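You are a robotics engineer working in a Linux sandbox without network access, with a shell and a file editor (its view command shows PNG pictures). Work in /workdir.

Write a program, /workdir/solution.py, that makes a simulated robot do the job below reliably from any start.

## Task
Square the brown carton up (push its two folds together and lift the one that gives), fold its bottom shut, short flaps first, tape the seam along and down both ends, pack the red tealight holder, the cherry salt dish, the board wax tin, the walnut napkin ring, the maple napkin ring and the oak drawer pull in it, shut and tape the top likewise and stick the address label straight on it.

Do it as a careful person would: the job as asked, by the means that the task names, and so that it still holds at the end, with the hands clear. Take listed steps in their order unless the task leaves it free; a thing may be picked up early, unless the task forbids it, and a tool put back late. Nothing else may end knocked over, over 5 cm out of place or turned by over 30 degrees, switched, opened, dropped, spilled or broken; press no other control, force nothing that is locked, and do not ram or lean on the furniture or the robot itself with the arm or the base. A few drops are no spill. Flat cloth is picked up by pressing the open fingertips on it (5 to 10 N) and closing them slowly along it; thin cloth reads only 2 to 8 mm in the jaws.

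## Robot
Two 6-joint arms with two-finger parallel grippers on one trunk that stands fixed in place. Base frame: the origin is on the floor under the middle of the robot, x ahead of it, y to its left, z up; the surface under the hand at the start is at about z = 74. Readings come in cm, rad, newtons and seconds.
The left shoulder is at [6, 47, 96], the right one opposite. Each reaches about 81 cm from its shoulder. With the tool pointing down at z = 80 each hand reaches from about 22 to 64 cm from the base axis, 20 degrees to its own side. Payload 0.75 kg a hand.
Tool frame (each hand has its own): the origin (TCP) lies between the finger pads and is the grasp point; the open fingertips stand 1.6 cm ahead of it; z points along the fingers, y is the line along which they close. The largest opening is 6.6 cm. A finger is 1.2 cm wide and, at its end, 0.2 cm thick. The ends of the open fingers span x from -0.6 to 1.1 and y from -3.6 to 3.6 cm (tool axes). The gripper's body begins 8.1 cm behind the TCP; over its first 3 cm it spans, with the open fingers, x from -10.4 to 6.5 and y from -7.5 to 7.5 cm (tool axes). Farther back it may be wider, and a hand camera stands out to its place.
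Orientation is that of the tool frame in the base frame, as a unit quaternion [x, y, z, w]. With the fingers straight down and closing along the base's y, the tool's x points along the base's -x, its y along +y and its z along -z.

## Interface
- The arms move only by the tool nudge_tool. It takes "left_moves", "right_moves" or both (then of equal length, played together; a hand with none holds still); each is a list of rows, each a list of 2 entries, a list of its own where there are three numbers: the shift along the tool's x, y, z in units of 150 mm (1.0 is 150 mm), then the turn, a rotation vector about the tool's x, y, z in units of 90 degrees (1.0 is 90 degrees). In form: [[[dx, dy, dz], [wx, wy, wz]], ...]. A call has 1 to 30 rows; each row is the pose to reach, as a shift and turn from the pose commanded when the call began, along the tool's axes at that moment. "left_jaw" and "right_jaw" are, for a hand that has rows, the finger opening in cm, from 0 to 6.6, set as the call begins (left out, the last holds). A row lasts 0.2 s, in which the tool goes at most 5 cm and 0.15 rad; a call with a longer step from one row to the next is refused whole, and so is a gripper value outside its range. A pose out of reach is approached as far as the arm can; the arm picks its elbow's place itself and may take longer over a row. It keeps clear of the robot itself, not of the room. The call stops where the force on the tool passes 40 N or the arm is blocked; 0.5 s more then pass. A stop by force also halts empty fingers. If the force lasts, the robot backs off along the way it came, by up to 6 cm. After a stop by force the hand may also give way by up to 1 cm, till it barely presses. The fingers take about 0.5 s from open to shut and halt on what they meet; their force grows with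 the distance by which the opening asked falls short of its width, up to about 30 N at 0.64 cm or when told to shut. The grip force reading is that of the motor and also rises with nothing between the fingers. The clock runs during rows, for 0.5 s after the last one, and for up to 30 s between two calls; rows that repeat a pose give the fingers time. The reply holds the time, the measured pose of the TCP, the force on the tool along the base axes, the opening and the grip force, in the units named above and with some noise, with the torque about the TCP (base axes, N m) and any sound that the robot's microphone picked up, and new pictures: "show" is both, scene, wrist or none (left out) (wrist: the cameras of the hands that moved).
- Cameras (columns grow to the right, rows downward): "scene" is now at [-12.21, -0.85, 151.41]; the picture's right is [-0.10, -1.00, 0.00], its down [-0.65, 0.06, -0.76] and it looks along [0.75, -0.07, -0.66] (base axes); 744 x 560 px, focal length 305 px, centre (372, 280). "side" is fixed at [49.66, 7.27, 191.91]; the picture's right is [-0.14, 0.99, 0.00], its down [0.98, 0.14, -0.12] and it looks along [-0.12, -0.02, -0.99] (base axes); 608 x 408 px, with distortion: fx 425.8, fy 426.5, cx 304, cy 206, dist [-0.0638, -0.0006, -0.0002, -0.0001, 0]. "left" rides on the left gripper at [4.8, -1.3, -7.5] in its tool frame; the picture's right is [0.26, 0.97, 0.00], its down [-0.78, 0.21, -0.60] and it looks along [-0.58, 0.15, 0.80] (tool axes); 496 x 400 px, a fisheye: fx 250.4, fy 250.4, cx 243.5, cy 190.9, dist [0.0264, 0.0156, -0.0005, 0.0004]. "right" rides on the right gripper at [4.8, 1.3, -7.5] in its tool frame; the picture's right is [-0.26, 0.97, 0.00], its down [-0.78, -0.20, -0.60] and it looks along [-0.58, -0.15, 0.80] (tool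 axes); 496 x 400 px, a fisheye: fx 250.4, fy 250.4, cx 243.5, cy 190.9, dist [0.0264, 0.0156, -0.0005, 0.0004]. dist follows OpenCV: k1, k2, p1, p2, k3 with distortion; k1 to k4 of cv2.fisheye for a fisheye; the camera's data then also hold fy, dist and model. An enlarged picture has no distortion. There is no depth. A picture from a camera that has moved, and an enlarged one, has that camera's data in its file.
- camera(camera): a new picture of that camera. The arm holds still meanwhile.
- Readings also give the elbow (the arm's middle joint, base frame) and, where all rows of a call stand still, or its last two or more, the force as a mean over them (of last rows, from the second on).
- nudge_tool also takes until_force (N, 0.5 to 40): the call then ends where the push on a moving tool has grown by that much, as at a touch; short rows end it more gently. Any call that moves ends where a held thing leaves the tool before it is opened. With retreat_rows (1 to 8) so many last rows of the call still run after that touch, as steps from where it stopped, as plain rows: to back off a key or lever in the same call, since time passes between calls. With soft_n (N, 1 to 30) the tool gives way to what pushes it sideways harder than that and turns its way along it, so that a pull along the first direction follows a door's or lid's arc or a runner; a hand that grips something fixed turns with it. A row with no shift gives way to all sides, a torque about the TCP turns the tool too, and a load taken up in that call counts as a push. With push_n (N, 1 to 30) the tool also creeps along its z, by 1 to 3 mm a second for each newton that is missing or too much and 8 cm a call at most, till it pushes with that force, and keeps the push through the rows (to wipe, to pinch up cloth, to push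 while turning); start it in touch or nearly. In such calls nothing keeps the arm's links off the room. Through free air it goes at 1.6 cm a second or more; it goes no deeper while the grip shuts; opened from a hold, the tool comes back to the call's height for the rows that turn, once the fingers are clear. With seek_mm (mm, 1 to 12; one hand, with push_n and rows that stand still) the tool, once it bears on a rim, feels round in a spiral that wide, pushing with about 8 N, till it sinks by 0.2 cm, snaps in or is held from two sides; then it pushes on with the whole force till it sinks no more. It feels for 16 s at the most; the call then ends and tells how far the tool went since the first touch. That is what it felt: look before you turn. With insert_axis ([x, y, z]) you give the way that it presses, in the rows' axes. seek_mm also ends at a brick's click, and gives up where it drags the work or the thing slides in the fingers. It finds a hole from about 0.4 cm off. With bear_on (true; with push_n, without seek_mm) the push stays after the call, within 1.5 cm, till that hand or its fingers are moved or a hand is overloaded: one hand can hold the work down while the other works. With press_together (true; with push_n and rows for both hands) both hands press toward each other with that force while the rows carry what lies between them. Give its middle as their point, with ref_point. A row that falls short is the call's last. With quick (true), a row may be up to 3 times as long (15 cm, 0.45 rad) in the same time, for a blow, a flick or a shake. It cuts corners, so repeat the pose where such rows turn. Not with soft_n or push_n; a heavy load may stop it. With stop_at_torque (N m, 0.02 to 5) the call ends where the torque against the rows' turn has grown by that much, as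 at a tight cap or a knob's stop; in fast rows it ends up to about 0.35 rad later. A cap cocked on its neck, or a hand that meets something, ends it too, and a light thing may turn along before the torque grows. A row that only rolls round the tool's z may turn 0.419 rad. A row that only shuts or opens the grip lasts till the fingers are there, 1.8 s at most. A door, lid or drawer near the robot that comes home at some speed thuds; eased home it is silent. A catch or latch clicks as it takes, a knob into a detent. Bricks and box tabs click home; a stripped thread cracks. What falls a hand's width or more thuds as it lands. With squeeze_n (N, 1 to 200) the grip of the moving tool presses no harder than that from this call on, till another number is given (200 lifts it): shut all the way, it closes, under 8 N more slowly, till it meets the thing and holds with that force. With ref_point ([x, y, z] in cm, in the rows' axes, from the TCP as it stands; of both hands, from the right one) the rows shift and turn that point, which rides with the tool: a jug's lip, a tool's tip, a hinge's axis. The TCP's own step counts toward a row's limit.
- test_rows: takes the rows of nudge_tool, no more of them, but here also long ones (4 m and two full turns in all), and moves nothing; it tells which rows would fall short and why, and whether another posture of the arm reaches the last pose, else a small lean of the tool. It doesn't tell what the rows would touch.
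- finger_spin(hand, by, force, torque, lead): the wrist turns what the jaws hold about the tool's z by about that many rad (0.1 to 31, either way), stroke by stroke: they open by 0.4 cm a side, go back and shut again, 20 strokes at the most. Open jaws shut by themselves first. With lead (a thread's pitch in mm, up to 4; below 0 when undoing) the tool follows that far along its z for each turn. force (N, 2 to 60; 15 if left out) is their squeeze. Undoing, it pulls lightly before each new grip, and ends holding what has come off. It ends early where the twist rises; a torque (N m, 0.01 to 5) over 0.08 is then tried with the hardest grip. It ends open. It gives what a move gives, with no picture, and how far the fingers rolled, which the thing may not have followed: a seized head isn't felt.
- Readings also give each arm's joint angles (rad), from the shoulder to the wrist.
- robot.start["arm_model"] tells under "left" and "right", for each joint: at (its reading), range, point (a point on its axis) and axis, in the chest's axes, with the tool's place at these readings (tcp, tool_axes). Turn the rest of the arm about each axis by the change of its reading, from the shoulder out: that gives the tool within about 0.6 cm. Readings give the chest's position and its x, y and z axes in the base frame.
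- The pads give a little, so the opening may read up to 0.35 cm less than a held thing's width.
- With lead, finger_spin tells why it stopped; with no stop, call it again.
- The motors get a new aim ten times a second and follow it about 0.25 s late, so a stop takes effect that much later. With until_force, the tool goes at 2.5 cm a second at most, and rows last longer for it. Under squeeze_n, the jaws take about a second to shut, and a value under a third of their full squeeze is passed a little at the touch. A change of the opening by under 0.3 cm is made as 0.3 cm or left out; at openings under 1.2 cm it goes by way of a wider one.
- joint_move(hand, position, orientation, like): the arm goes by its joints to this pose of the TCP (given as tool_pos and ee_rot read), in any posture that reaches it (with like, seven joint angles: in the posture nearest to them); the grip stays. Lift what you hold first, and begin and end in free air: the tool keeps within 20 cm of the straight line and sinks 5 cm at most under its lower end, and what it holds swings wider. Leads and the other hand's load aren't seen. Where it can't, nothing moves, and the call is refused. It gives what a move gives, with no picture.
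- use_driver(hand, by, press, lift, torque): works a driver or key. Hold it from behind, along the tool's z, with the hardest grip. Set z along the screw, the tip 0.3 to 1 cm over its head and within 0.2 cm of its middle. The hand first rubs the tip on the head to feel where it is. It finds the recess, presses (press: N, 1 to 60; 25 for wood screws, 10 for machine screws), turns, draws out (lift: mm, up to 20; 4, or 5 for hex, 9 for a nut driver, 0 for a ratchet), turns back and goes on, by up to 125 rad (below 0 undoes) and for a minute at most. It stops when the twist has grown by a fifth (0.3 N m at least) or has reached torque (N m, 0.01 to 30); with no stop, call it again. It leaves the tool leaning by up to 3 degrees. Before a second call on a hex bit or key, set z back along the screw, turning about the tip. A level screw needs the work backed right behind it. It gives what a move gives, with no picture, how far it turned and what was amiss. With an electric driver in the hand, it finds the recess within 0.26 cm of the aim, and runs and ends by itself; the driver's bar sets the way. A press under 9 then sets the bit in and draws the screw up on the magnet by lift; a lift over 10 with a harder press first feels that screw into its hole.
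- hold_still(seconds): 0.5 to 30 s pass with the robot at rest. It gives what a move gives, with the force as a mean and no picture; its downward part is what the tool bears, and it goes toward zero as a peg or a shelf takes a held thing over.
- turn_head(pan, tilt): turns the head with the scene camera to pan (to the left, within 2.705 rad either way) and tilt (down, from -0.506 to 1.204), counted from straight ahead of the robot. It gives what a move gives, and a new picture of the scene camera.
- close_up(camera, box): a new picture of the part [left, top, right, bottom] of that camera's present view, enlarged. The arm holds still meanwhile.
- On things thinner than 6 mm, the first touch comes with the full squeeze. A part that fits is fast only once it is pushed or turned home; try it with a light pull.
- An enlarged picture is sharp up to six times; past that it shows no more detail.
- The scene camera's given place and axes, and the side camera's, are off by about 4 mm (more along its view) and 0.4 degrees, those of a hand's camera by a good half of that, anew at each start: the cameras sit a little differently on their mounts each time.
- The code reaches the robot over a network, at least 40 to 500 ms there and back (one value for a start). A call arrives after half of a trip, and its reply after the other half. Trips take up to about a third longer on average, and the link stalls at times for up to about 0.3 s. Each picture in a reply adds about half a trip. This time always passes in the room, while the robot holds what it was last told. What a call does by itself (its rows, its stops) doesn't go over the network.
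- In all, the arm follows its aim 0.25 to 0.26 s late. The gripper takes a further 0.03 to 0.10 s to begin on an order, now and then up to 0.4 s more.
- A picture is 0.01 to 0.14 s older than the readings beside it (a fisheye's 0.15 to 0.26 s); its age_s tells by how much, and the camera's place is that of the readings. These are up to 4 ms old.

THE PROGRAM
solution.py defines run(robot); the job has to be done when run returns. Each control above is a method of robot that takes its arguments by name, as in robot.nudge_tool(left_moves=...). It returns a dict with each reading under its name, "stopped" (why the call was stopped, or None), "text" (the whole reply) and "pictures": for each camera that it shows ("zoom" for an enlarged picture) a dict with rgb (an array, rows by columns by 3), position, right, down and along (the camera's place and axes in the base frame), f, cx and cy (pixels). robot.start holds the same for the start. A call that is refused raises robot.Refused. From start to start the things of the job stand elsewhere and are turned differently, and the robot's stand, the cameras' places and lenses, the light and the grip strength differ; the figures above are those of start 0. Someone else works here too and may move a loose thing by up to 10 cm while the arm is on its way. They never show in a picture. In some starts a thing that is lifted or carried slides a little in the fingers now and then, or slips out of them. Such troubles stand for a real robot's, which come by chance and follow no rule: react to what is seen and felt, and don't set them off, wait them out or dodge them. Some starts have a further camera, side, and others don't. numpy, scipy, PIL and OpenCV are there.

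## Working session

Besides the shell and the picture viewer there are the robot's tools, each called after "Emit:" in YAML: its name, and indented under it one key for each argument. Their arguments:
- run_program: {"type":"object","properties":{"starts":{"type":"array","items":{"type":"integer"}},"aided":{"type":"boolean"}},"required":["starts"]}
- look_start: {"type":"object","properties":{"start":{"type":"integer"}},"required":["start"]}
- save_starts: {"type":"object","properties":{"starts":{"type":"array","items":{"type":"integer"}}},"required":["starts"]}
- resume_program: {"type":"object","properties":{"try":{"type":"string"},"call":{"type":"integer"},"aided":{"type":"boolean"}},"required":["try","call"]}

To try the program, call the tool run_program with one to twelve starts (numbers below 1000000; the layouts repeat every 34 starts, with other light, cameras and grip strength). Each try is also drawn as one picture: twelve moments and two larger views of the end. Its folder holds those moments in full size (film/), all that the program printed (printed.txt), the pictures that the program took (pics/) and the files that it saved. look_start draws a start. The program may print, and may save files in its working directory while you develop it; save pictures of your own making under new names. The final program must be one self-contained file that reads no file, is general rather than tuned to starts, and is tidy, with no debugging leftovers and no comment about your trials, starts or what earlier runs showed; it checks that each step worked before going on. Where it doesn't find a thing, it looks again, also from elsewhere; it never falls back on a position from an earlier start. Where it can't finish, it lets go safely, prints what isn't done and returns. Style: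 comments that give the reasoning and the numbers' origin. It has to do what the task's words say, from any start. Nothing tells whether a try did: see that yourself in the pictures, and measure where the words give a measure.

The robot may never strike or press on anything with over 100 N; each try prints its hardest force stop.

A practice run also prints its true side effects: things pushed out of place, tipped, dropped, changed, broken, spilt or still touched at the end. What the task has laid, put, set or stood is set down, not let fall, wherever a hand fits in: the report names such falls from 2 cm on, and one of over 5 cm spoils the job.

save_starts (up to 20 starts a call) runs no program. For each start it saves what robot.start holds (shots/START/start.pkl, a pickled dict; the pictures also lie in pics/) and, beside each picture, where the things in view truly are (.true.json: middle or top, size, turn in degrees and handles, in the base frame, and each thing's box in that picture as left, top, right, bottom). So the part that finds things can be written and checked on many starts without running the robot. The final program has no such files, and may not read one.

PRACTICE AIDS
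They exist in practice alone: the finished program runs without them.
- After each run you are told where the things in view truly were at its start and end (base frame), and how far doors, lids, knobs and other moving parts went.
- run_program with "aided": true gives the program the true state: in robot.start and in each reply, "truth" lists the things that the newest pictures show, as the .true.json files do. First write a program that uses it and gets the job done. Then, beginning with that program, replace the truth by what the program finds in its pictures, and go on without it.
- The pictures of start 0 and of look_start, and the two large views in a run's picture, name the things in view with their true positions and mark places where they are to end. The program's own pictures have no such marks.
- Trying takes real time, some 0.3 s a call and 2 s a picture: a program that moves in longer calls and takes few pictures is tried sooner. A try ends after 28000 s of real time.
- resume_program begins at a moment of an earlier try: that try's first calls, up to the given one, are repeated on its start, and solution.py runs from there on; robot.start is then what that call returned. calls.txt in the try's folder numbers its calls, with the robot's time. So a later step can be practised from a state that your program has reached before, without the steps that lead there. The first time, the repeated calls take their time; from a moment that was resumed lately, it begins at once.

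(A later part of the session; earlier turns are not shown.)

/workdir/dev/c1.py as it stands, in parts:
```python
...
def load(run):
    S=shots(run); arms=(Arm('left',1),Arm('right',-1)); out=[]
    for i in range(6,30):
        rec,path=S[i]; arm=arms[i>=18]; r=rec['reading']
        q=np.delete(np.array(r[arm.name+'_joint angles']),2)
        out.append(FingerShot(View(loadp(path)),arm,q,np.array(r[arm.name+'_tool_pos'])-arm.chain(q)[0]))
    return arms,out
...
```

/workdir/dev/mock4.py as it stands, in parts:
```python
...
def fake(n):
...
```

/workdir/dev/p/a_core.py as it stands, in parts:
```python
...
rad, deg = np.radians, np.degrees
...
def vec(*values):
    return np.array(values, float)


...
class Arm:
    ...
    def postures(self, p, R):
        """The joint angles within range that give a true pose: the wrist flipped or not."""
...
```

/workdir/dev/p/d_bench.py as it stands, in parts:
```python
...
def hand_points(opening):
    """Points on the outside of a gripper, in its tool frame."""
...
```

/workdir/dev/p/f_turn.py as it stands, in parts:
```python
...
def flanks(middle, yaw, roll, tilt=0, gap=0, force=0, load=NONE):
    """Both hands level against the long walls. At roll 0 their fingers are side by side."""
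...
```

```bash
cd /workdir/dev/p; cat dev.py x2.py mk; cat ../mock4.py; cat ../u2.py
```

```text
# ================================ development only ================================
import pickle, glob, time, os
from PIL import Image
np.set_printoptions(precision=2, suppress=True, linewidth=200)
def log(*a):
    with open('log.txt', 'a') as f: print(*a, file=f)
class Dev:
    n = 0; seen = {}; truth = {}; body = None
_call = Body.call
def call(self, control, **k):
    Dev.body = self
    r = _call(self, control, **k); Dev.n += 1
    if r.get('truth'): Dev.truth = {t['name']: t for t in r['truth']}; Dev.seen.update(Dev.truth)
    if r.get('stopped'): log(f'  [{Dev.n}] stopped:', r['stopped'][:160])
    for l in r['text'].splitlines():
        if 'out of reach' in l: log(f'  [{Dev.n}]', l[:200])
    if r.get('pictures'):
        with open('pics.pkl', 'ab') as f:
            pickle.dump(dict(n=Dev.n, reading={k: v for k, v in self.reading.items() if k not in ('pictures', 'text', 'truth', 'arm_model')}, truth=dict(Dev.seen), now=list(Dev.truth)), f)
    return r
Body.call = call
def st(tag='', hands='lr', tr=None):
    b = Dev.body; f = lambda v: ','.join(f'{x:.1f}' for x in v); o = f'[{Dev.n}] {tag}'
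    for arm in b.arms:
        if arm.name[0] in hands: o += f' | {arm.name[0]} tip={f(b.tip(arm))} e={f(b.lag(arm))} F={",".join("%.0f" % x for x in b.reading[arm.name + "_force"])} w={b.opening(arm)}'
    log(o + (' | ' + trs(tr) if tr else ''))
def trs(keys='all'):
    o = []
    for n, t in Dev.truth.items():
        if n == 'brown carton': o.insert(0, f'C {t["centre"]} yaw {t["yaw"]:.0f} tilt {t["tilt"]}')
        elif 'now' in t: o.append(''.join(w[0] for w in n[13:].replace(" flap", "").replace("bottom", "B").replace("top", "T").split()) + f'={t["now"]:.0f}')
    return ' '.join(sorted(x for x in o if keys == 'all' or x[0] == 'C' or x[:2] in keys.split()))
def log_fold(job, tag):
    l, r = job.corners(); b = job.body
    log(f'  [{Dev.n}] {tag}: h {l[2]-74:.2f},{r[2]-74:.2f} span {np.linalg.norm(r-l):.2f} lag', b.lag(job.left).round(1), b.lag(job.right).round(1), 'F', *[f'{np.linalg.norm(b.reading[h+"_force"][:2]):.0f}' for h in ('left', 'right')], trs('lw')[2:])
def log_press(job): st('pressed', '', 'lw')
def start_no(robot):
    import json
    p = np.array(robot.start['left_tool_pos'] + robot.start['right_tool_pos']); f = robot.start['pictures']['scene']['f']
    c = [t for t in robot.start['truth'] if t['name'] == 'address label']
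    best = []
    for n in range(34):
        d = json.load(open(glob.glob(f'/workdir/shots/{n}/pics/*scene.json')[0])); best.append((np.abs(np.subtract(d['position'], robot.start['pictures']['scene']['position'])).sum() + abs(d['f'] - f), n))
    return min(best)[1]
def save(job, tag):
    rb = job.body.robot; rd = job.body.reading; job.body.robot = None; job.body.reading = {k: v for k, v in rd.items() if k not in ('pictures', 'arm_model')}
    def flat(o, memo={}): return o
    import copyreg, io
    class P(pickle.Pickler):
        def reducer_override(s, o):
            if type(o).__name__ in CLASSES and not isinstance(o, type): return (eval, (f"__import__('types').SimpleNamespace(cls_='{type(o).__name__}')",), o.__dict__)
            return NotImplemented
    with open(f'ck_{tag}.pkl', 'wb') as f: P(f).dump((job, Dev.n, Dev.seen))
    job.body.robot = rb; job.body.reading = rd; log(f'== {tag} at call {Dev.n}')
CLASSES = ('Job', 'Body', 'Arm', 'Bench', 'Carton', 'Thing', 'FingerShot', 'View')
def revive(o, memo):
    if id(o) in memo: return memo[id(o)]
    if hasattr(o, 'cls_'):
        n = memo[id(o)] = object.__new__(globals()[o.cls_]); n.__dict__.update({k: revive(v, memo) for k, v in o.__dict__.items() if k != 'cls_'}); return n
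    if type(o) in (list, tuple): return type(o)(revive(v, memo) for v in o)
    if type(o) is dict: return {k: revive(v, memo) for k, v in o.items()}
    return o
def restore(robot, run, tag):
    """run: glob of run folders; the checkpoint whose truth is nearest to robot.start's is taken"""
    now = {t['name']: t for t in robot.start.get('truth') or []}; best = []
    for f in sorted(glob.glob(f'/workdir/runs/{run}*/ck_{tag}.pkl')):
        raw, n, seen = pickle.load(open(f, 'rb')); rd = raw.body.reading
        d = sum(np.abs(np.subtract(t['centre'], seen[k]['centre'])).sum() for k, t in now.items() if k in seen and 'centre' in t)
        d += sum(np.abs(np.subtract(rd[k], robot.start[k])).sum() for k in ('left_tool_pos', 'right_tool_pos') if k in robot.start)
        best.append((round(d, 1), -len(best), f, raw, n, seen))
    d, _, f, raw, Dev.n, Dev.seen = min(best, key=lambda b: b[:2]); log('restored', f, d)
    Dev.start = int(f.split('start')[-1].split('/')[0].split('_')[0])
    job = revive(raw, {}); job.body.robot = robot; Dev.body = job.body
    return job
_plan = Body.plan
def plan(self, ways, *a):
    rows = _plan(self, ways, *a); Dev.rows = [{arm.name: r[arm] for arm in r} for r in rows]; return rows
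Body.plan = plan
_move = Body.move
def move(self, *a, **k):
    try: _move(self, *a, **k)
    finally:
        with open('moves.pkl', 'ab') as f:
            pickle.dump(dict(n=Dev.n, rows=getattr(Dev, 'rows', None), hold=k.get('hold', 0), tag=getattr(Dev, 'tag', ''), zero={a.name: a.errors for a in self.arms}, load={a.name: a.load for a in self.arms},
                             reading={k: v for k, v in self.reading.items() if k not in ('pictures', 'text', 'truth', 'arm_model')}), f)
Body.move = move
def ctruth():
    t = Dev.seen['brown carton']; return vec(*t['centre'][:2], t['yaw'])
def log_seen(c):
    t = Dev.seen.get('brown carton', {}); log(f'  [{Dev.n}] seen', c.state[:4].round(1), c.state[4:8].round(), f'fit {c.fit:.2f}', trs())
def log_fold(job, tag):
    l, r = job.corners(); t = Dev.seen['brown carton']
    log(f'  [{Dev.n}] {tag}: h {l[2]-74:.2f},{r[2]-74:.2f} span {np.linalg.norm(r-l):.2f}', f"lw {Dev.seen['brown carton left wall']['now']:.0f}/{t['tilt']:.0f} yaw {t['yaw']:.0f}")
def run(robot):
    job=Job(robot); Dev.body=job.body
    try:
        job.bench.anchor(); job.bench.face_table(); job.bench.calibrate(); job.bench.survey(); job.find_flat_carton()
        log('front',job.bench.front,'card',job.bench.back); save(job,'seen')
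        job.square_up(); save(job,'square')
    except Trouble as t: log('TROUBLE',t); st('x',tr='lw')
#!/bin/bash
cd /workdir/dev/p; cat "$@" > /workdir/solution.py; date
"""kinematic dry run of the whole job: python3 mock4.py [layouts] ; W=x,y,yaw env forces the work place"""
from u2 import *
import traceback,re; from lay2 import allthings
FILES=sorted(f for f in os.listdir('/workdir/dev/p') if f[1]=='_' and f.endswith('.py'))
g=lib(*FILES); globals().update(g)
for k in set(re.findall(r'\b(log\w*)\(',''.join(open('/workdir/dev/p/'+f).read() for f in FILES)))-{'log1p'}: g[k]=lambda *a,**k:''
SKIP=('hands','reach','rise','fly','run','roll','go','move','plan','shift','jaws','<listcomp>','<genexpr>','press','release','arc','posture','swing')
def where(st): return [f.name for f in st if f.filename=='<string>' and f.name not in SKIP][-1:]
class MB(Body):
    def __init__(s):
        s.left,s.right=s.arms=Arm('left',1),Arm('right',-1); s.heard=[]; s.rec=[]; s.tag=''; s.w={'left':6.6,'right':6.6}; s.calls=0
        for a in s.arms: a.q=a.posture(*park(a),like=a.NATURAL); a.aim=park(a)+(NONE,); a.sent=a.chain(a.q)[:2]
    def call(s,c,**k): s.calls+=1; return dict(stopped=None,text='')
    def joints(s,a): return a.q,NONE
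    def angles(s,a): return a.q
    def opening(s,a): return max(s.w[a.name],{'tape1':2.17,'tape2':2.17,'pack':5}.get(s.tag,0))
    def move(s,*a,**k):
        for h in s.w: s.w[h]=k.get(h+'_jaw',s.w[h])
        return Body.move(s,*a,**k)
    def plan(s,ways,*a):
        rows=Body.plan(s,ways,*a); tag=s.tag+'.'+''.join(where(traceback.extract_stack()))
        for r in rows: s.rec.append((tag,{a:(r[a][1:3] if a in r else (a.aim,a.q))+(s.w[a.name],a.torques(r[a][2])[0][1]*(r[a][3][1]<0) if a in r and a.load else 0) for a in s.arms},list(r),s.bench.carton,s.gone[:]))
        return rows
def fake(n):
    T=allthings(n); B=Bench(MB()); B.body.bench=B; B.body.gone=[]; B.front=28 if n in (1,5,8,9) or n>11 else 23.5; B.back=68
    pl=lambda k,off=vec(0,0,0),d=0:np.r_[(vec(*T[k]['centre'])+about_z(rad(T[k]['yaw']))@off)[:2],T[k]['yaw']+d]
    for w in B.goods: w.place=pl(w.name) if w.name in T else vec(99,99,0)
    B.board.place=pl('order board') if 'order board' in T else np.r_[np.mean([w.place[:2] for w in B.goods if w.place[0]<99],axis=0),T['red tealight holder']['yaw']+90]
    B.label.place=pl('address label',d=90); B.gun.place=pl('red tape gun',vec(3.5,.9,0)) if 'red tape gun' in T else vec(B.label.place[0]-6,B.label.place[1]+20,0)
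    if os.path.exists(f'/workdir/dev/fronts/{n}'):
        d=eval(open(f'/workdir/dev/fronts/{n}').read()); B.front,B.back=d['front'],d['back']
        for t in [B.gun,B.board,B.label]+B.goods: t.place=vec(*d[t.name])
    B.carton=Carton(list(pl('brown carton',8*X))+FLAT); B.see_carton=B.spot=lambda *a,**k:None
    return B
Squaring.feel_table=lambda s:(s.reach(s.fold_poses(s.carton,(.6,1.8),10),left_jaw=0,right_jaw=0),s.hands([s.fold_poses(s.carton,(.6,1.8),.3)]),1)
Squaring.squeeze=lambda s,h:(s.hands([s.fold_poses(s.carton,(0,0),.3)]),1)
_pick=Packing.pick
def pick(s,ware,*a): s.body.gone.append(ware); return _pick(s,ware,*a)
Packing.pick=pick
def panel_gap(c,P):
    q=c.panels(); a,b=q[:,1]-q[:,0],q[:,3]-q[:,0]; d=P[:,None]-q[:,0]
    s=np.clip((d*a).sum(-1)/(a*a).sum(-1),0,1); t=np.clip((d*b).sum(-1)/(b*b).sum(-1),0,1)
    return np.linalg.norm(d-s[...,None]*a-t[...,None]*b,axis=-1).min()-0.17
def report(B,lim=dict(room=0.9,hands=2,lim=6,q5=8,deck=1.0,table=1.0,wall=2,tau=0,box=1.5)):
    out={}
    for tag,row,moved,c,gone in B.body.rec:
        P={}
        for a,((p,R,F),q,w,tau) in row.items():
            el,wr=a.chain(q)[2:4]; P[a]=np.r_[p+hand_points(w)@R.T,[el+(wr-el)*t-3*Z for t in np.linspace(0,1,8)]]
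            o=out.setdefault(tag,{k:99 for k in lim})
            if a in moved:
                skip=gone+([B.gun] if tag[:4]=='tape' else [])+([B.label] if tag=='label.take' else [])
                new=dict(room=min([t.distance(P[a]).min() for t in [B.gun,B.label]+B.goods if t not in skip]+[(B.back-P[a][:,0]+99*(P[a][:,1]>25)+99*(P[a][:,1]<-30)).min()]),
                    deck=np.maximum(P[a][:,0]-18,P[a][:,2]-83).min(),table=P[a][16:,2].min()-74,lim=deg(np.minimum(q-a.LOW,a.HIGH-q)).min(),q5=deg(abs(q[4])),wall=P[a][:,1].min()+65,tau=11-tau,
                    box=panel_gap(c,P[a]) if 'retire' in tag and tag[:5] not in('squar','stand','over.') else 99)
                for k in new: o[k]=min(o[k],new[k])
        a,b=P.values(); o['hands']=min(o['hands'],np.linalg.norm(a[:,None]-b,axis=2).min())
    return '; '.join(t[:14]+' '+' '.join(f'{k}={v:.1f}' for k,v in o.items() if v<lim[k]) for t,o in out.items() if any(v<lim[k] for k,v in o.items()))
def dry(n,W=None,only=None):
    B=fake(n); e=''; Ws=[]
    wp=Turning.work_place
    def place(s,u): Ws.append(list(W) if W else wp(s,u)); return Ws[-1]
    Turning.work_place=place
    for tag,f in steps(B):
        B.body.tag=tag
        try: f()
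        except Trouble as t:
            e+=f' !{tag}.{"".join(where(traceback.extract_tb(t.__traceback__)))}: {t}'
            for a in B.body.arms: a.q=a.posture(*park(a),like=a.NATURAL); a.aim=park(a)+(NONE,); a.sent=a.chain(a.q)[:2]; a.load=[]
            if tag in('square','stand','over'): break
    Turning.work_place=wp
    return f'{n} {np.array(Ws).ravel().round().astype(int).tolist()} {report(B)}{e}'.replace('. ',' ')
if __name__=='__main__':
    from multiprocessing import Pool
    with Pool(2) as p:
        for r in p.imap(dry,[int(a) for a in sys.argv[1:]] or range(34)): print(r)
"""helpers for runs of the new-style program"""
import sys,glob,json,os,pickle
sys.path.insert(0,'/workdir/dev/p')
import numpy as np, cv2
from PIL import Image
np.set_printoptions(precision=2, suppress=True, linewidth=200)
def lib(*files):
    g={}; exec('\n'.join(open('/workdir/dev/p/'+f).read() for f in files),g); return g
def runs(n): return sorted(glob.glob(f'/workdir/runs/{int(n):03d}_*'),key=lambda p:int(p.split('start')[-1]))
def sno(run): return int(run.split('start')[-1])
def loadp(path):
    path=path.replace('.png',''); d=json.load(open(path+'.json'))
    for k in ('position','right','down','along','dist'):
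        if k in d: d[k]=np.array(d[k],float)
    d['rgb']=np.array(Image.open(path+'.png').convert('RGB')); return d
def unp(f):
    out=[]
    with open(f,'rb') as fh:
        while True:
            try: out.append(pickle.load(fh))
            except EOFError: return out
def shots(run):
    """[(record, path)] of the program's own pictures"""
    fs=[f for f in sorted(glob.glob(run+'/pics/*.png'),key=lambda f:int(os.path.basename(f).split('_')[0])) if not os.path.basename(f).startswith('000')]
    rs=unp(run+'/pics.pkl'); return list(zip(rs,fs[-len(rs):]))
def grid(ims,cols,w=None,out='/tmp/m.png',labels=None):
    ims=[np.array(Image.open(i).convert('RGB')) if isinstance(i,str) else i for i in ims]
    ims=[np.dstack([i]*3) if i.ndim==2 else i for i in ims]
    if w: ims=[cv2.resize(i,(w,int(i.shape[0]*w/i.shape[1])),interpolation=cv2.INTER_AREA) for i in ims]
    H=max(i.shape[0] for i in ims); W=max(i.shape[1] for i in ims); o=np.zeros((H*((len(ims)+cols-1)//cols),W*cols,3),np.uint8)
    for k,i in enumerate(ims):
        i=np.ascontiguousarray(i.astype(np.uint8))
        if labels: cv2.putText(i,str(labels[k]),(3,15),0,0.5,(255,255,0),1,cv2.LINE_AA)
        o[k//cols*H:k//cols*H+i.shape[0],k%cols*W:k%cols*W+i.shape[1]]=i
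    Image.fromarray(o).save(out)
```

```bash
cd /workdir/dev; cat lib5.py; cat e20.py; grep -n "gun_true" -A14 lib3.py | head -50
```

```text
PARK={'left':V(30,27,108),'right':V(32,-27,108)}
NAT=V(0.8,0.5,1,0,1.5,0)
def on_flap(al,r,F):
    """(inward, up) of the fingertip on a flap's outer face at angle al, and of the flap's push on it"""
    a=rad(al); out=V(-np.cos(a),np.sin(a)); return r*V(np.sin(a),np.cos(a))+0.35*out,F*out
def short_flaps(b,c,e,n,far=150,wait=4,T=T_T):
    def S(sg,P,F,l):
        R=lean(sg*-n,15,sg*e,l)
        return tip(c+sg*(e*(11.17-P[0])+2.5*n)+Z*(P[1]-0.6),R)+(-sg*e*F[0]+Z*F[1],)
    def go(P,**kw): b.move(left=[S(-1,p,F,ll) for p,F,lr,ll in P],right=[S(1,p,F,lr) for p,F,lr,ll in P],**kw)
    N=V(0,0); L0,R0=S(-1,(-2.8,6.3),N,15),S(1,(-2.8,6.3),N,-10)
    b.jmove('left',L0[0]+10*Z+6*n,L0[1],like=NAT); b.jmove('right',PARK['right'],R0[1],like=NAT)
    b.move(left=(L0[0]+5*Z,L0[1]),right=[(R0[0]-10*n+5*Z,R0[1]),(R0[0]+4*Z,R0[1])],left_jaw=0,right_jaw=0)
    go([((-2.8,6.3),N,-10,15)]); b.st('pre',tr=T)
    for al,r,F,lr,ll in [(-3,6.3,0,-8,15),(10,6.3,8,-3,15),(35,6.3,7,5,16),(65,6.2,7,12,18),(90,5.6,7,14,18),(115,5,6,9,10),(far-8,4.6,6,3,3),(far+2,4.4,7,0,0)]:
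        go([on_flap(al,r,F)+(lr,ll)],step=1); b.st(f'{al}',tr=T)
    b.take(b.rb.hold_still(seconds=wait)); b.st('held',tr=T)
    go([((3.5,-1),N,3,5),((3,5),N,3,10),((3,9),N,-8,15)],step=1.5); b.st('free',tr=T)
    b.move(left=(b.cmd['left'][0]+8*Z+6*n,None),right=(b.cmd['right'][0]+6*Z-10*n,None))
def long_flaps(b,c,e,n,start=0,T=T_T):
    def S(sg,P,F,l):
        return tip(c+sg*n*(8.2-P[0])+Z*(P[1]-0.2),pusher(sg*n,l,n if sg>0 else 0.6*e-n))+(-sg*n*F[0]+Z*F[1],)
    def go(P,**kw): return b.move(left=[S(1,*p) for p in P],right=[S(-1,*p) for p in P],**kw)
    N=V(0,0); P0=on_flap(start,6.5,0)[0]+V(-3.2,0); l0=32
    for h,sg in (('left',1),('right',-1)):
        p,R=S(sg,P0+V(-1,12),N,l0)[:2]; b.jmove(h,p,R,like=NAT)
    go([(P0,N,l0)],left_jaw=0,right_jaw=0); b.st('pre',tr=T)
    for al,r,F in [(start,6.5,0),(start+12,6.5,4),(max(start+30,0),6.5,7),(35,6.5,8),(60,6.5,8),(80,6.3,8),(90,6.3,10)]:
        go([on_flap(al,r,F)+(32,)],step=1); b.st(f'{al}',tr=T)
    b.take(b.rb.hold_still(seconds=5))
    go([((4.5,4),N,30),((2,8),N,30),((0,14),N,30)],step=1.5); b.st('back',tr=T)
def carton_frame(b):
    """u: along front wall, v: axis bottom->top, w: front->back; m: middle"""
    S=b.seen; c=V(*S['brown carton']['centre'])
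    return c
def run(robot):
    cal27(); b=Bot(robot); b.restore(55,69); b.heard=[]; b.quiet=False
    def hands(m,psi,tilt,roll,gap):
        e=V(np.cos(rad(psi)),np.sin(rad(psi)),0); n=np.cross(Z,e); out=[]
        for s in (1,-1):
            R=rot(e,s*rad(tilt))@rot(n,-rad(roll))@frame_zx(-s*n,-Z)
            out.append(tip(m+s*n*(8.4+gap),R))
        return out
    def both(*P,F=0,say=True,**kw):
        H=[hands(*p) for p in P]; n=V(-np.sin(rad(P[-1][1])),np.cos(rad(P[-1][1])),0)
        b.move(left=[h[0] for h in H],right=[h[1] for h in H],press={'left':[(F*n,V(0,0,1.6))],'right':[(-F*n,V(0,0,1.6))]},**kw)
        if say: b.st(str(P[-1][2:]),tr='bw')
    b.shot(None); bx=boxat(b.sc,V(36,0,88),30)
    c,e,n=upb(b); psi=float(deg(np.arctan2(e[1],e[0]))); m=c-4*Z+2.5*e
    b.move(left=(b.cmd['left'][0]+10*Z+3*n,None),right=(b.cmd['right'][0]+10*Z,None))
    both((m+8*Z,psi,10,-90,3),turn=0.14)
    both((m,psi,0,-90,2),left_jaw=4.5,right_jaw=4.5)
    F=10; p2=-15; m2=V(34,-2,95)
    both((m,psi,0,-90,0),step=1); both((m,psi,0,-90,0),F=F,hold=1)
    both((m+3*Z,psi,0,-90,0),F=F,step=1)
    both((m2,p2,0,-90,0),F=F,step=2,turn=0.06)
    both((m2,p2,0,-45,0),F=F,turn=0.1); b.shot('g1','scene',bx)
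    both((m2,p2,0,0,0),F=F,turn=0.1); b.shot('g2','scene',bx)
    m3=V(34,-2,74+11.35+2.5)
    both((m3+2*Z,p2,0,0,0),F=F,step=2); both((m3-0.2*Z,p2,0,0,0),F=F,step=0.7)
    both((m3,p2,0,0,0)); both((m3,p2,0,0,2.5),step=1); b.shot('g3','scene',bx)
    e=V(np.cos(rad(p2)),np.sin(rad(p2)),0); m4=m3+4.5*e
    both((m4,p2,0,-90,2.5),turn=0.14)
    both((m4,p2,0,-90,0),step=1); both((m4,p2,0,-90,0),F=F,hold=1)
    m5=V(39,-3,94)
    both((m4+3*Z,p2,0,-90,0),F=F,step=1)
    both((m5,p2,0,-90,0),(m5,p2,0,0,0),F=F,step=2,turn=0.1); b.shot('g4','scene',bx)
    m6=V(39,-4,74.1+8.6); p3=-28
    both((m6+3*Z,p3,10,0,0),F=F,step=2,turn=0.06); both((m6-0.2*Z,p3,10,0,0),F=F,step=0.7); b.shot('g5','scene',bx)
    both((m6,p3,10,0,0)); both((m6,p3,10,0,3),step=1)
    both((m6+18*Z,p3,10,0,5))
    b.shot('g6','scene',bx); b.st('end',tr='all')
4:def gun_true(b):
5-    g=b.seen['red tape gun']; C=V(*g['centre']); H=V(*g['handles'][0]); u=unit(C-H)
6-    w=np.cross(u,b.pose('right')[1][:,1]); w=unit(w)
7-    a=rot(w,rad(10.25))@u; d=np.cross(w,a)
8-    return C+14*a+5.1*d,np.column_stack([a,d,w])
9-def recal(b,tag='',use=True):
10:    p,R=b.pose('right'); r,G=gun_true(b); T=R.T@(r-p); Gt=R.T@G
11-    log(f'  {tag} TCP in gun frame',-Gt.T@T,'slant %.0f'%deg(np.arcsin(Gt[2,0])),'yaw %.0f'%deg(np.arcsin(Gt[1,0])),'w',b.r['right_gripper_width'],'M',b.r['right_moment'])
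12-    if use and np.linalg.norm(T-b.T)<12: b.T=T; b.Gt=Gt
13-def gtool(b,c,G):
14-    R=G@b.Gt.T; return (c-R@b.T,R)
15-def gframe(p,e):
16-    p=rad(p); a=e*np.cos(p)-Z*np.sin(p); d=-e*np.sin(p)-Z*np.cos(p); return np.column_stack([a,d,np.cross(a,d)])
17-def gp(b,c,p,e): return gtool(b,c,gframe(p,e))
18-def grab_gun(b,be=30,ahead=3.8,z=76.3):
19-    g=b.seen['red tape gun']; ya=rad(g['yaw']); a=V(np.cos(ya),np.sin(ya),0); d=np.cross(a,Z)
20-    H=V(*g['handles'][0]); be=rad(be); Rg=frame(a*np.sin(be)-Z*np.cos(be),d)
21-    P=H+ahead*a; P[2]=z
22-    b.jmove('right',P+26*Z,Rg)
23-    b.move(right=[(P+8*Z,Rg)],right_jaw=5)
24-    b.move(right=[(P,Rg)],step=2); b.shot(None)
--
38:    r,G=gun_true(b); a=G[:,0]; cc,e2,n2=upb(b); r=r-cc; p,R=b.pose('right'); v=p+R@b.T-cc
39-    b.st(f'{tag} rigid {v@e2:.1f},{v[2]:.1f} roller {r@e2:.1f},{r@n2:.1f},{r[2]:.1f} p {deg(np.arctan2(-a[2],a@e2)):.0f} lean {deg(np.arcsin(a@n2)):.0f}',hands,tr='bB fB')
40-def upb(b):
41-    c=b.seen['brown carton']; a=rad(c['yaw']); e=V(np.cos(a),np.sin(a),0)
42-    if e[0]<0: e=-e
43-    n=np.cross(Z,e)
44-    return V(*c['centre'])+8.2*n+5.2*Z,e,n
45-def hold2(b,c,e,n,at=-6.5):
46-    t=rad(40); RH=frame(-Z*np.cos(t)+e*np.sin(t),n)
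47-    b.jmove('left',tip(c+at*e+14*Z+6*n,RH)[0],RH)
48-    b.move(left=tip(c+at*e+8*Z,RH),left_jaw=6.6); b.st('above','l',tr='bB fB')
49-    b.move(left=tip(c+at*e+0.0*Z,RH),step=1); b.st('hold','l',tr='bB fB')
50-    return RH
51-def put_gun(b):
52-    way=b.gun_way[::-1]
```

```bash
cd /workdir/dev; cat lib4.py; ls /workdir/runs | tail -12; python3 - <<'E'
import json,glob
d=json.load(open(glob.glob('/workdir/shots/27/pics/*scene.true.json')[0]))
for t in (d if isinstance(d,list) else d.get('things',d)): print(t)
E
```

```text
GOODS={'red tealight holder':(5.2,3.4),'cherry salt dish':(5.6,3.0),'board wax tin':(5.5,2.3),'walnut napkin ring':(4.7,3.0),'maple napkin ring':(4.7,3.0),'oak drawer pull':(4.2,3.5)}
def upr(b):
    """upright carton: top centre, e, n"""
    c=b.seen['brown carton']; a=rad(c['yaw']); u=V(np.cos(a),np.sin(a),0); e=u if u[0]>0 else -u
    return V(*c['centre'])-8.2*np.cross(Z,u)+5.2*Z,e,np.cross(Z,e)
def dirn(psi): e=V(np.cos(rad(psi)),np.sin(rad(psi)),0); return e,np.cross(Z,e)
def sides(m,psi,tilt,roll,gap):
    e,n=dirn(psi)
    return [tip(m+s*n*(8.4+gap),rot(e,s*rad(tilt))@rot(n,-rad(roll))@frame_zx(-s*n,-Z)) for s in (1,-1)]
def both(b,*P,F=0,**kw):
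    H=[sides(*p) for p in P]; n=dirn(P[-1][1])[1]
    b.move(left=[h[0] for h in H],right=[h[1] for h in H],press={'left':[(F*n,V(0,0,1.6))],'right':[(-F*n,V(0,0,1.6))]},**kw)
def azim(e): return float(deg(np.arctan2(e[1],e[0])))
T_T='lT rT bT fT'
def pusher(toward,ang,block): return frame_zx(-(Z+np.tan(rad(ang))*unit(toward)),-unit(block))
def open_long(b,c,e,n,T=T_T):
    def S(sg,i,h,l): return tip(c+sg*n*(8.2-i)+Z*h,pusher(sg*n,l,n if sg>0 else 0.6*e-n))
    def go(P,**kw): b.move(left=[S(1,*p) for p in P],right=[S(-1,*p) for p in P],**kw)
    L,R=S(1,1,12,15),S(-1,1,12,15)
    b.jmove('left',L[0]+4*n+3*Z,L[1],like=V(0.8,0.5,1,0,1.5,0)); b.jmove('right',R[0]-4*n+3*Z,R[1],like=V(0.8,0.5,1,0,1.5,0))
    go([(2.5,10,12),(2.5,6.3,12)],left_jaw=0,right_jaw=0); b.st('pre',tr=T)
    for p in [(-2,6.3,10),(-5,4.5,10),(-6.5,2,10),(-6.5,0.3,10)]: go([p],step=1.2); b.st(f'{p}',tr=T)
    b.take(b.rb.hold_still(seconds=3))
    go([(-5,4,10),(-3,9,10),(-6,13,15)],step=2); b.st('open',tr=T)
def slot_tool(side,tau,sig,e):
    n=np.cross(Z,e); return rot(e,rad(sig))@rot(n,rad(tau*side))@frame_zx(-Z,-side*e)
def pack_one(b,name,se,sn,shot=None):
    w,hh=GOODS[name]; g=b.seen[name]; P=V(*g['centre']); P[2]=75.2+1.9
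    side=-1 if se>3 else 1; tau=18 if abs(se)>3 else -12; sig=18*np.sign(sn)
    c,e,n=upr(b); Rs=slot_tool(side,tau,sig,e); S=c+se*e+sn*n; S[2]=74.7+1.9+0.45*w*abs(np.sin(rad(sig)))+0.1
    at=lambda P,R:(P-0.7*R[:,2],R)
    qs=min(ik('left',*at(S+10*Z,Rs)),key=lambda q:abs(q[3]))
    others=[V(*b.seen[k]['centre']) for k in GOODS if k!=name]; best=None
    for yaw in (g['yaw']+np.arange(4)*90 if 'teal' in name else np.arange(0,360,10)):
        R=slot_tool(side,tau,0,dirn(yaw)[0])
        q=[[q for q in ik('left',*at(P+z*Z,R)) if abs(q[3])<2 and abs(q[5])<2.85] for z in (0,15)]
        if not all(q): continue
        room=min(np.linalg.norm((o-P-s*4.2*R[:,1])[:2]) for o in others for s in (1,-1))
        cost=abs(q[1][0][5]-qs[5])*0.2-min(room,5.5)
        if best is None or cost<best[0]: best=(cost,R,room)
    R=best[1]
    b.move(left=b.arc('left',*at(P+15*Z,R)),left_jaw=6.6,step=5,turn=0.14)
    b.move(left=[at(P+4*Z,R),at(P,R)],step=2)
    b.jaw('left',0,n=6,squeeze_n=20); wd=b.r['left_gripper_width']
    b.move(left=[at(P+19*Z,R)],step=3)
    top=c+0.6*se*e+0.5*sn*n; top[2]=95.5; Rt=slot_tool(side,tau*0.5,-8,e)
    b.move(left=b.arc('left',*at(top,Rt)),step=5,turn=0.14)
    b.move(left=[at(S+9*Z,Rs),at(S+2*Z,Rs)],step=2); b.move(left=at(S,Rs),step=1); b.st(f'{name} w={wd} room {best[2]:.1f} '+str(b.seen[name]['centre']),'l',tr='none')
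    if shot: b.shot(shot,'scene',b.bx)
    b.jaw('left',min(6.6,wd+0.8),n=4)
    b.move(left=[at(S+9*Z,Rs),at(top,Rt)],step=2)
    b.shot(None); c,e,n=upr(b)
    log('   ',' '.join('%s(%.1f,%.1f,%.1f)t%d'%(k.split()[-2][:4],d@e,d@n,d[2]+c[2]-74,b.seen[k]['tilt']) for k in GOODS for d in [V(*b.seen[k]['centre'])-c] if np.linalg.norm(d)<15),c,azim(e))
070_start8
070_start9
071_start0
071_start11
071_start5
071_start6
072_start6
073_start0
073_start11
073_start5
073_start6
074_start0
{'name': 'brown carton', 'centre': [37.0, 18.4, 74.2], 'size': [22.0, 10.1, 0.4], 'yaw': -89.0, 'tilt': 0, 'foot_top_z': [74.0, 74.3]}
{'name': 'red tealight holder', 'centre': [51.9, 47.2, 76.9], 'size': [5.2, 5.2, 3.4], 'yaw': -100.0, 'tilt': 0, 'foot_top_z': [75.2, 78.6], 'box': [236, 257, 260, 277]}
{'name': 'brown carton inside', 'top': [32.6, 18.3, 82.3], 'size': [20.8, 14.8], 'yaw': -89.0}
{'name': 'cherry salt dish', 'centre': [33.2, 41.6, 76.7], 'size': [5.6, 5.6, 3.0], 'yaw': -100.0, 'tilt': 0, 'foot_top_z': [75.2, 78.2], 'box': [235, 303, 257, 323]}
{'name': 'board wax tin', 'centre': [50.4, 38.6, 76.3], 'size': [5.5, 5.5, 2.3], 'yaw': -100.0, 'tilt': 0, 'foot_top_z': [75.2, 77.5], 'box': [264, 264, 281, 280]}
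{'name': 'walnut napkin ring', 'centre': [34.8, 50.3, 76.7], 'size': [4.7, 4.7, 3.0], 'yaw': -100.0, 'tilt': 0, 'foot_top_z': [75.2, 78.2], 'box': [211, 299, 230, 316]}
{'name': 'maple napkin ring', 'centre': [41.8, 40.1, 76.7], 'size': [4.7, 4.7, 3.0], 'yaw': -100.0, 'tilt': 0, 'foot_top_z': [75.2, 78.2], 'box': [252, 283, 269, 300]}
{'name': 'oak drawer pull', 'centre': [43.4, 48.7, 76.9], 'size': [4.2, 4.2, 3.5], 'yaw': -100.0, 'tilt': 0, 'foot_top_z': [75.2, 78.7], 'box': [227, 279, 242, 293]}
{'name': 'address label', 'centre': [49.7, -41.0, 81.5], 'size': [7.0, 10.0, 0.0], 'yaw': -90.0, 'tilt': 0, 'foot_top_z': [81.4, 81.6]}
{'name': 'brown carton back bottom flap', 'centre': [28.3, 2.2, 75.1], 'handles': [[25.1, -1.4, 75.1]], 'moves': 'turns', 'axis': [0.02, -1.0, 0.0], 'pivot': [32.3, 2.3, 75.1], 'now': 0.0, 'shut_open': [90.0, 0.0], 'box': [337, 325, 414, 352]}
{'name': 'brown carton back wall', 'centre': [37.4, 2.4, 75.1], 'moves': 'turns', 'axis': [-1.0, -0.02, 0.0], 'pivot': [37.7, -8.6, 74.9], 'now': 178.0, 'shut_open': [90.0, 0.0], 'box': [339, 297, 414, 328]}
{'name': 'brown carton back top flap', 'centre': [46.5, 2.6, 75.1], 'handles': [[49.8, 2.7, 75.1]], 'moves': 'turns', 'axis': [-0.02, 1.0, 0.0], 'pivot': [42.5, 2.6, 75.1], 'now': 0.0, 'shut_open': [90.0, 0.0], 'box': [344, 278, 411, 299]}
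{'name': 'brown carton front bottom flap', 'centre': [27.9, 18.2, 74.2], 'handles': [[24.6, 21.7, 74.2]], 'moves': 'turns', 'axis': [-0.02, 1.0, 0.0], 'pivot': [32.0, 18.3, 74.2], 'now': 0.0, 'shut_open': [90.0, 0.0], 'box': [282, 326, 357, 352]}
{'name': 'brown carton left bottom flap', 'centre': [28.2, 21.2, 74.8], 'handles': [[25.1, 18.6, 74.9]], 'moves': 'turns', 'axis': [0.02, -1.0, 0.03], 'pivot': [32.3, 21.3, 74.8], 'now': 0.0, 'shut_open': [90.0, 0.0], 'box': [282, 323, 339, 348]}
{'name': 'brown carton left wall', 'centre': [37.0, 21.4, 74.8], 'moves': 'turns', 'axis': [-1.0, -0.02, 0.0], 'pivot': [37.2, 13.4, 74.9], 'now': 2.0, 'shut_open': [90.0, 0.0], 'box': [287, 298, 343, 323]}
{'name': 'brown carton front top flap', 'centre': [46.2, 18.6, 74.2], 'handles': [[49.4, 18.7, 74.2]], 'moves': 'turns', 'axis': [0.02, -1.0, 0.0], 'pivot': [42.1, 18.5, 74.2], 'now': 0.0, 'shut_open': [90.0, 0.0], 'box': [300, 278, 346, 298]}
```

```bash
cd /workdir/dev; cat > /tmp/t1.py <<'E'
import sys; sys.path.insert(0,'/workdir/dev')
from mock4 import *
B=fake(27); L,R=B.body.arms
for (x,y,z,yaw,roll,tilt) in [(38,-1,88.4,-30,-90,0),(35,0,92,-22,-45,0),(34.5,0,88,-15,0,0),(39,-1,88,-15,-90,0),(36,0,90,-22,-45,3),(34,1,83.2,-30,0,12),(34,1,83.2,-30,0,0),(34,1,101,-30,0,12)]:
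    P=flanks(vec(x,y,z),yaw,roll,tilt)
    print((x,y,z,yaw,roll,tilt))
    for a,p in zip((L,R),P): print('   ',a.name,[deg(q).round().astype(int).tolist() for q in a.postures(*p[:2])], 'deck %.1f'%np.maximum(*((p[0]+hand_points(4.5)@p[1].T)[:,[0,2]]-(18,83)).T).min(),'table %.1f'%((p[0]+hand_points(4.5)@p[1].T)[:,2].min()-74))
E
OMP_NUM_THREADS=1 python3 /tmp/t1.py
```

```text
(38, -1, 88.4, -30, -90, 0)
    left [[25, 57, 71, 87, 94, -39], [25, 57, 71, -93, -94, 141]] deck 23.2 table 6.8
    right [[50, 33, 138, 170, 81, -88], [50, 33, 138, -10, -81, 92]] deck 2.0 table 6.8
(35, 0, 92, -22, -45, 0)
    left [[26, 42, 96, 93, 88, -93], [26, 42, 96, -87, -88, 87]] deck 16.6 table 10.5
    right [[47, 24, 139, 158, 75, -129], [47, 24, 139, -22, -75, 51]] deck 5.6 table 10.5
(34.5, 0, 88, -15, 0, 0)
    left [[26, 43, 105, 100, 84, -149], [26, 43, 105, -80, -84, 31]] deck 13.7 table 7.7
    right [[41, 34, 135, 146, 81, -174], [41, 34, 135, -34, -81, 6]] deck 4.0 table 7.7
(39, -1, 88, -15, -90, 0)
    left [[25, 48, 93, 98, 84, -52], [25, 48, 93, -82, -84, 128]] deck 19.4 table 6.4
    right [[34, 36, 129, 138, 78, -80], [34, 36, 129, -42, -78, 100]] deck 9.9 table 6.4
(36, 0, 90, -22, -45, 3)
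    left [[25, 44, 93, 90, 86, -92], [25, 44, 93, -90, -86, 88]] deck 17.5 table 9.0
    right [[46, 27, 138, 157, 73, -129], [46, 27, 138, -23, -73, 51]] deck 5.0 table 9.0
(34, 1, 83.2, -30, 0, 12)
    left [[26, 52, 86, 79, 84, -138], [26, 52, 86, -101, -84, 42]] deck 17.7 table 4.9
    right [[59, 34, 138, -1, -70, 0]] deck -0.3 table 4.9
(34, 1, 83.2, -30, 0, 0)
    left [[25, 58, 83, 86, 93, -141], [25, 58, 83, -94, -93, 39]] deck 18.1 table 2.9
    right [[59, 44, 135, -1, -89, 0]] deck -2.0 table 2.9
(34, 1, 101, -30, 0, 12)
    left [[26, 31, 86, 77, 89, -117], [26, 31, 86, -103, -89, 63]] deck 18.2 table 22.7
    right [[59, -3, 137, -1, -32, 1]] deck 13.7 table 22.7
```

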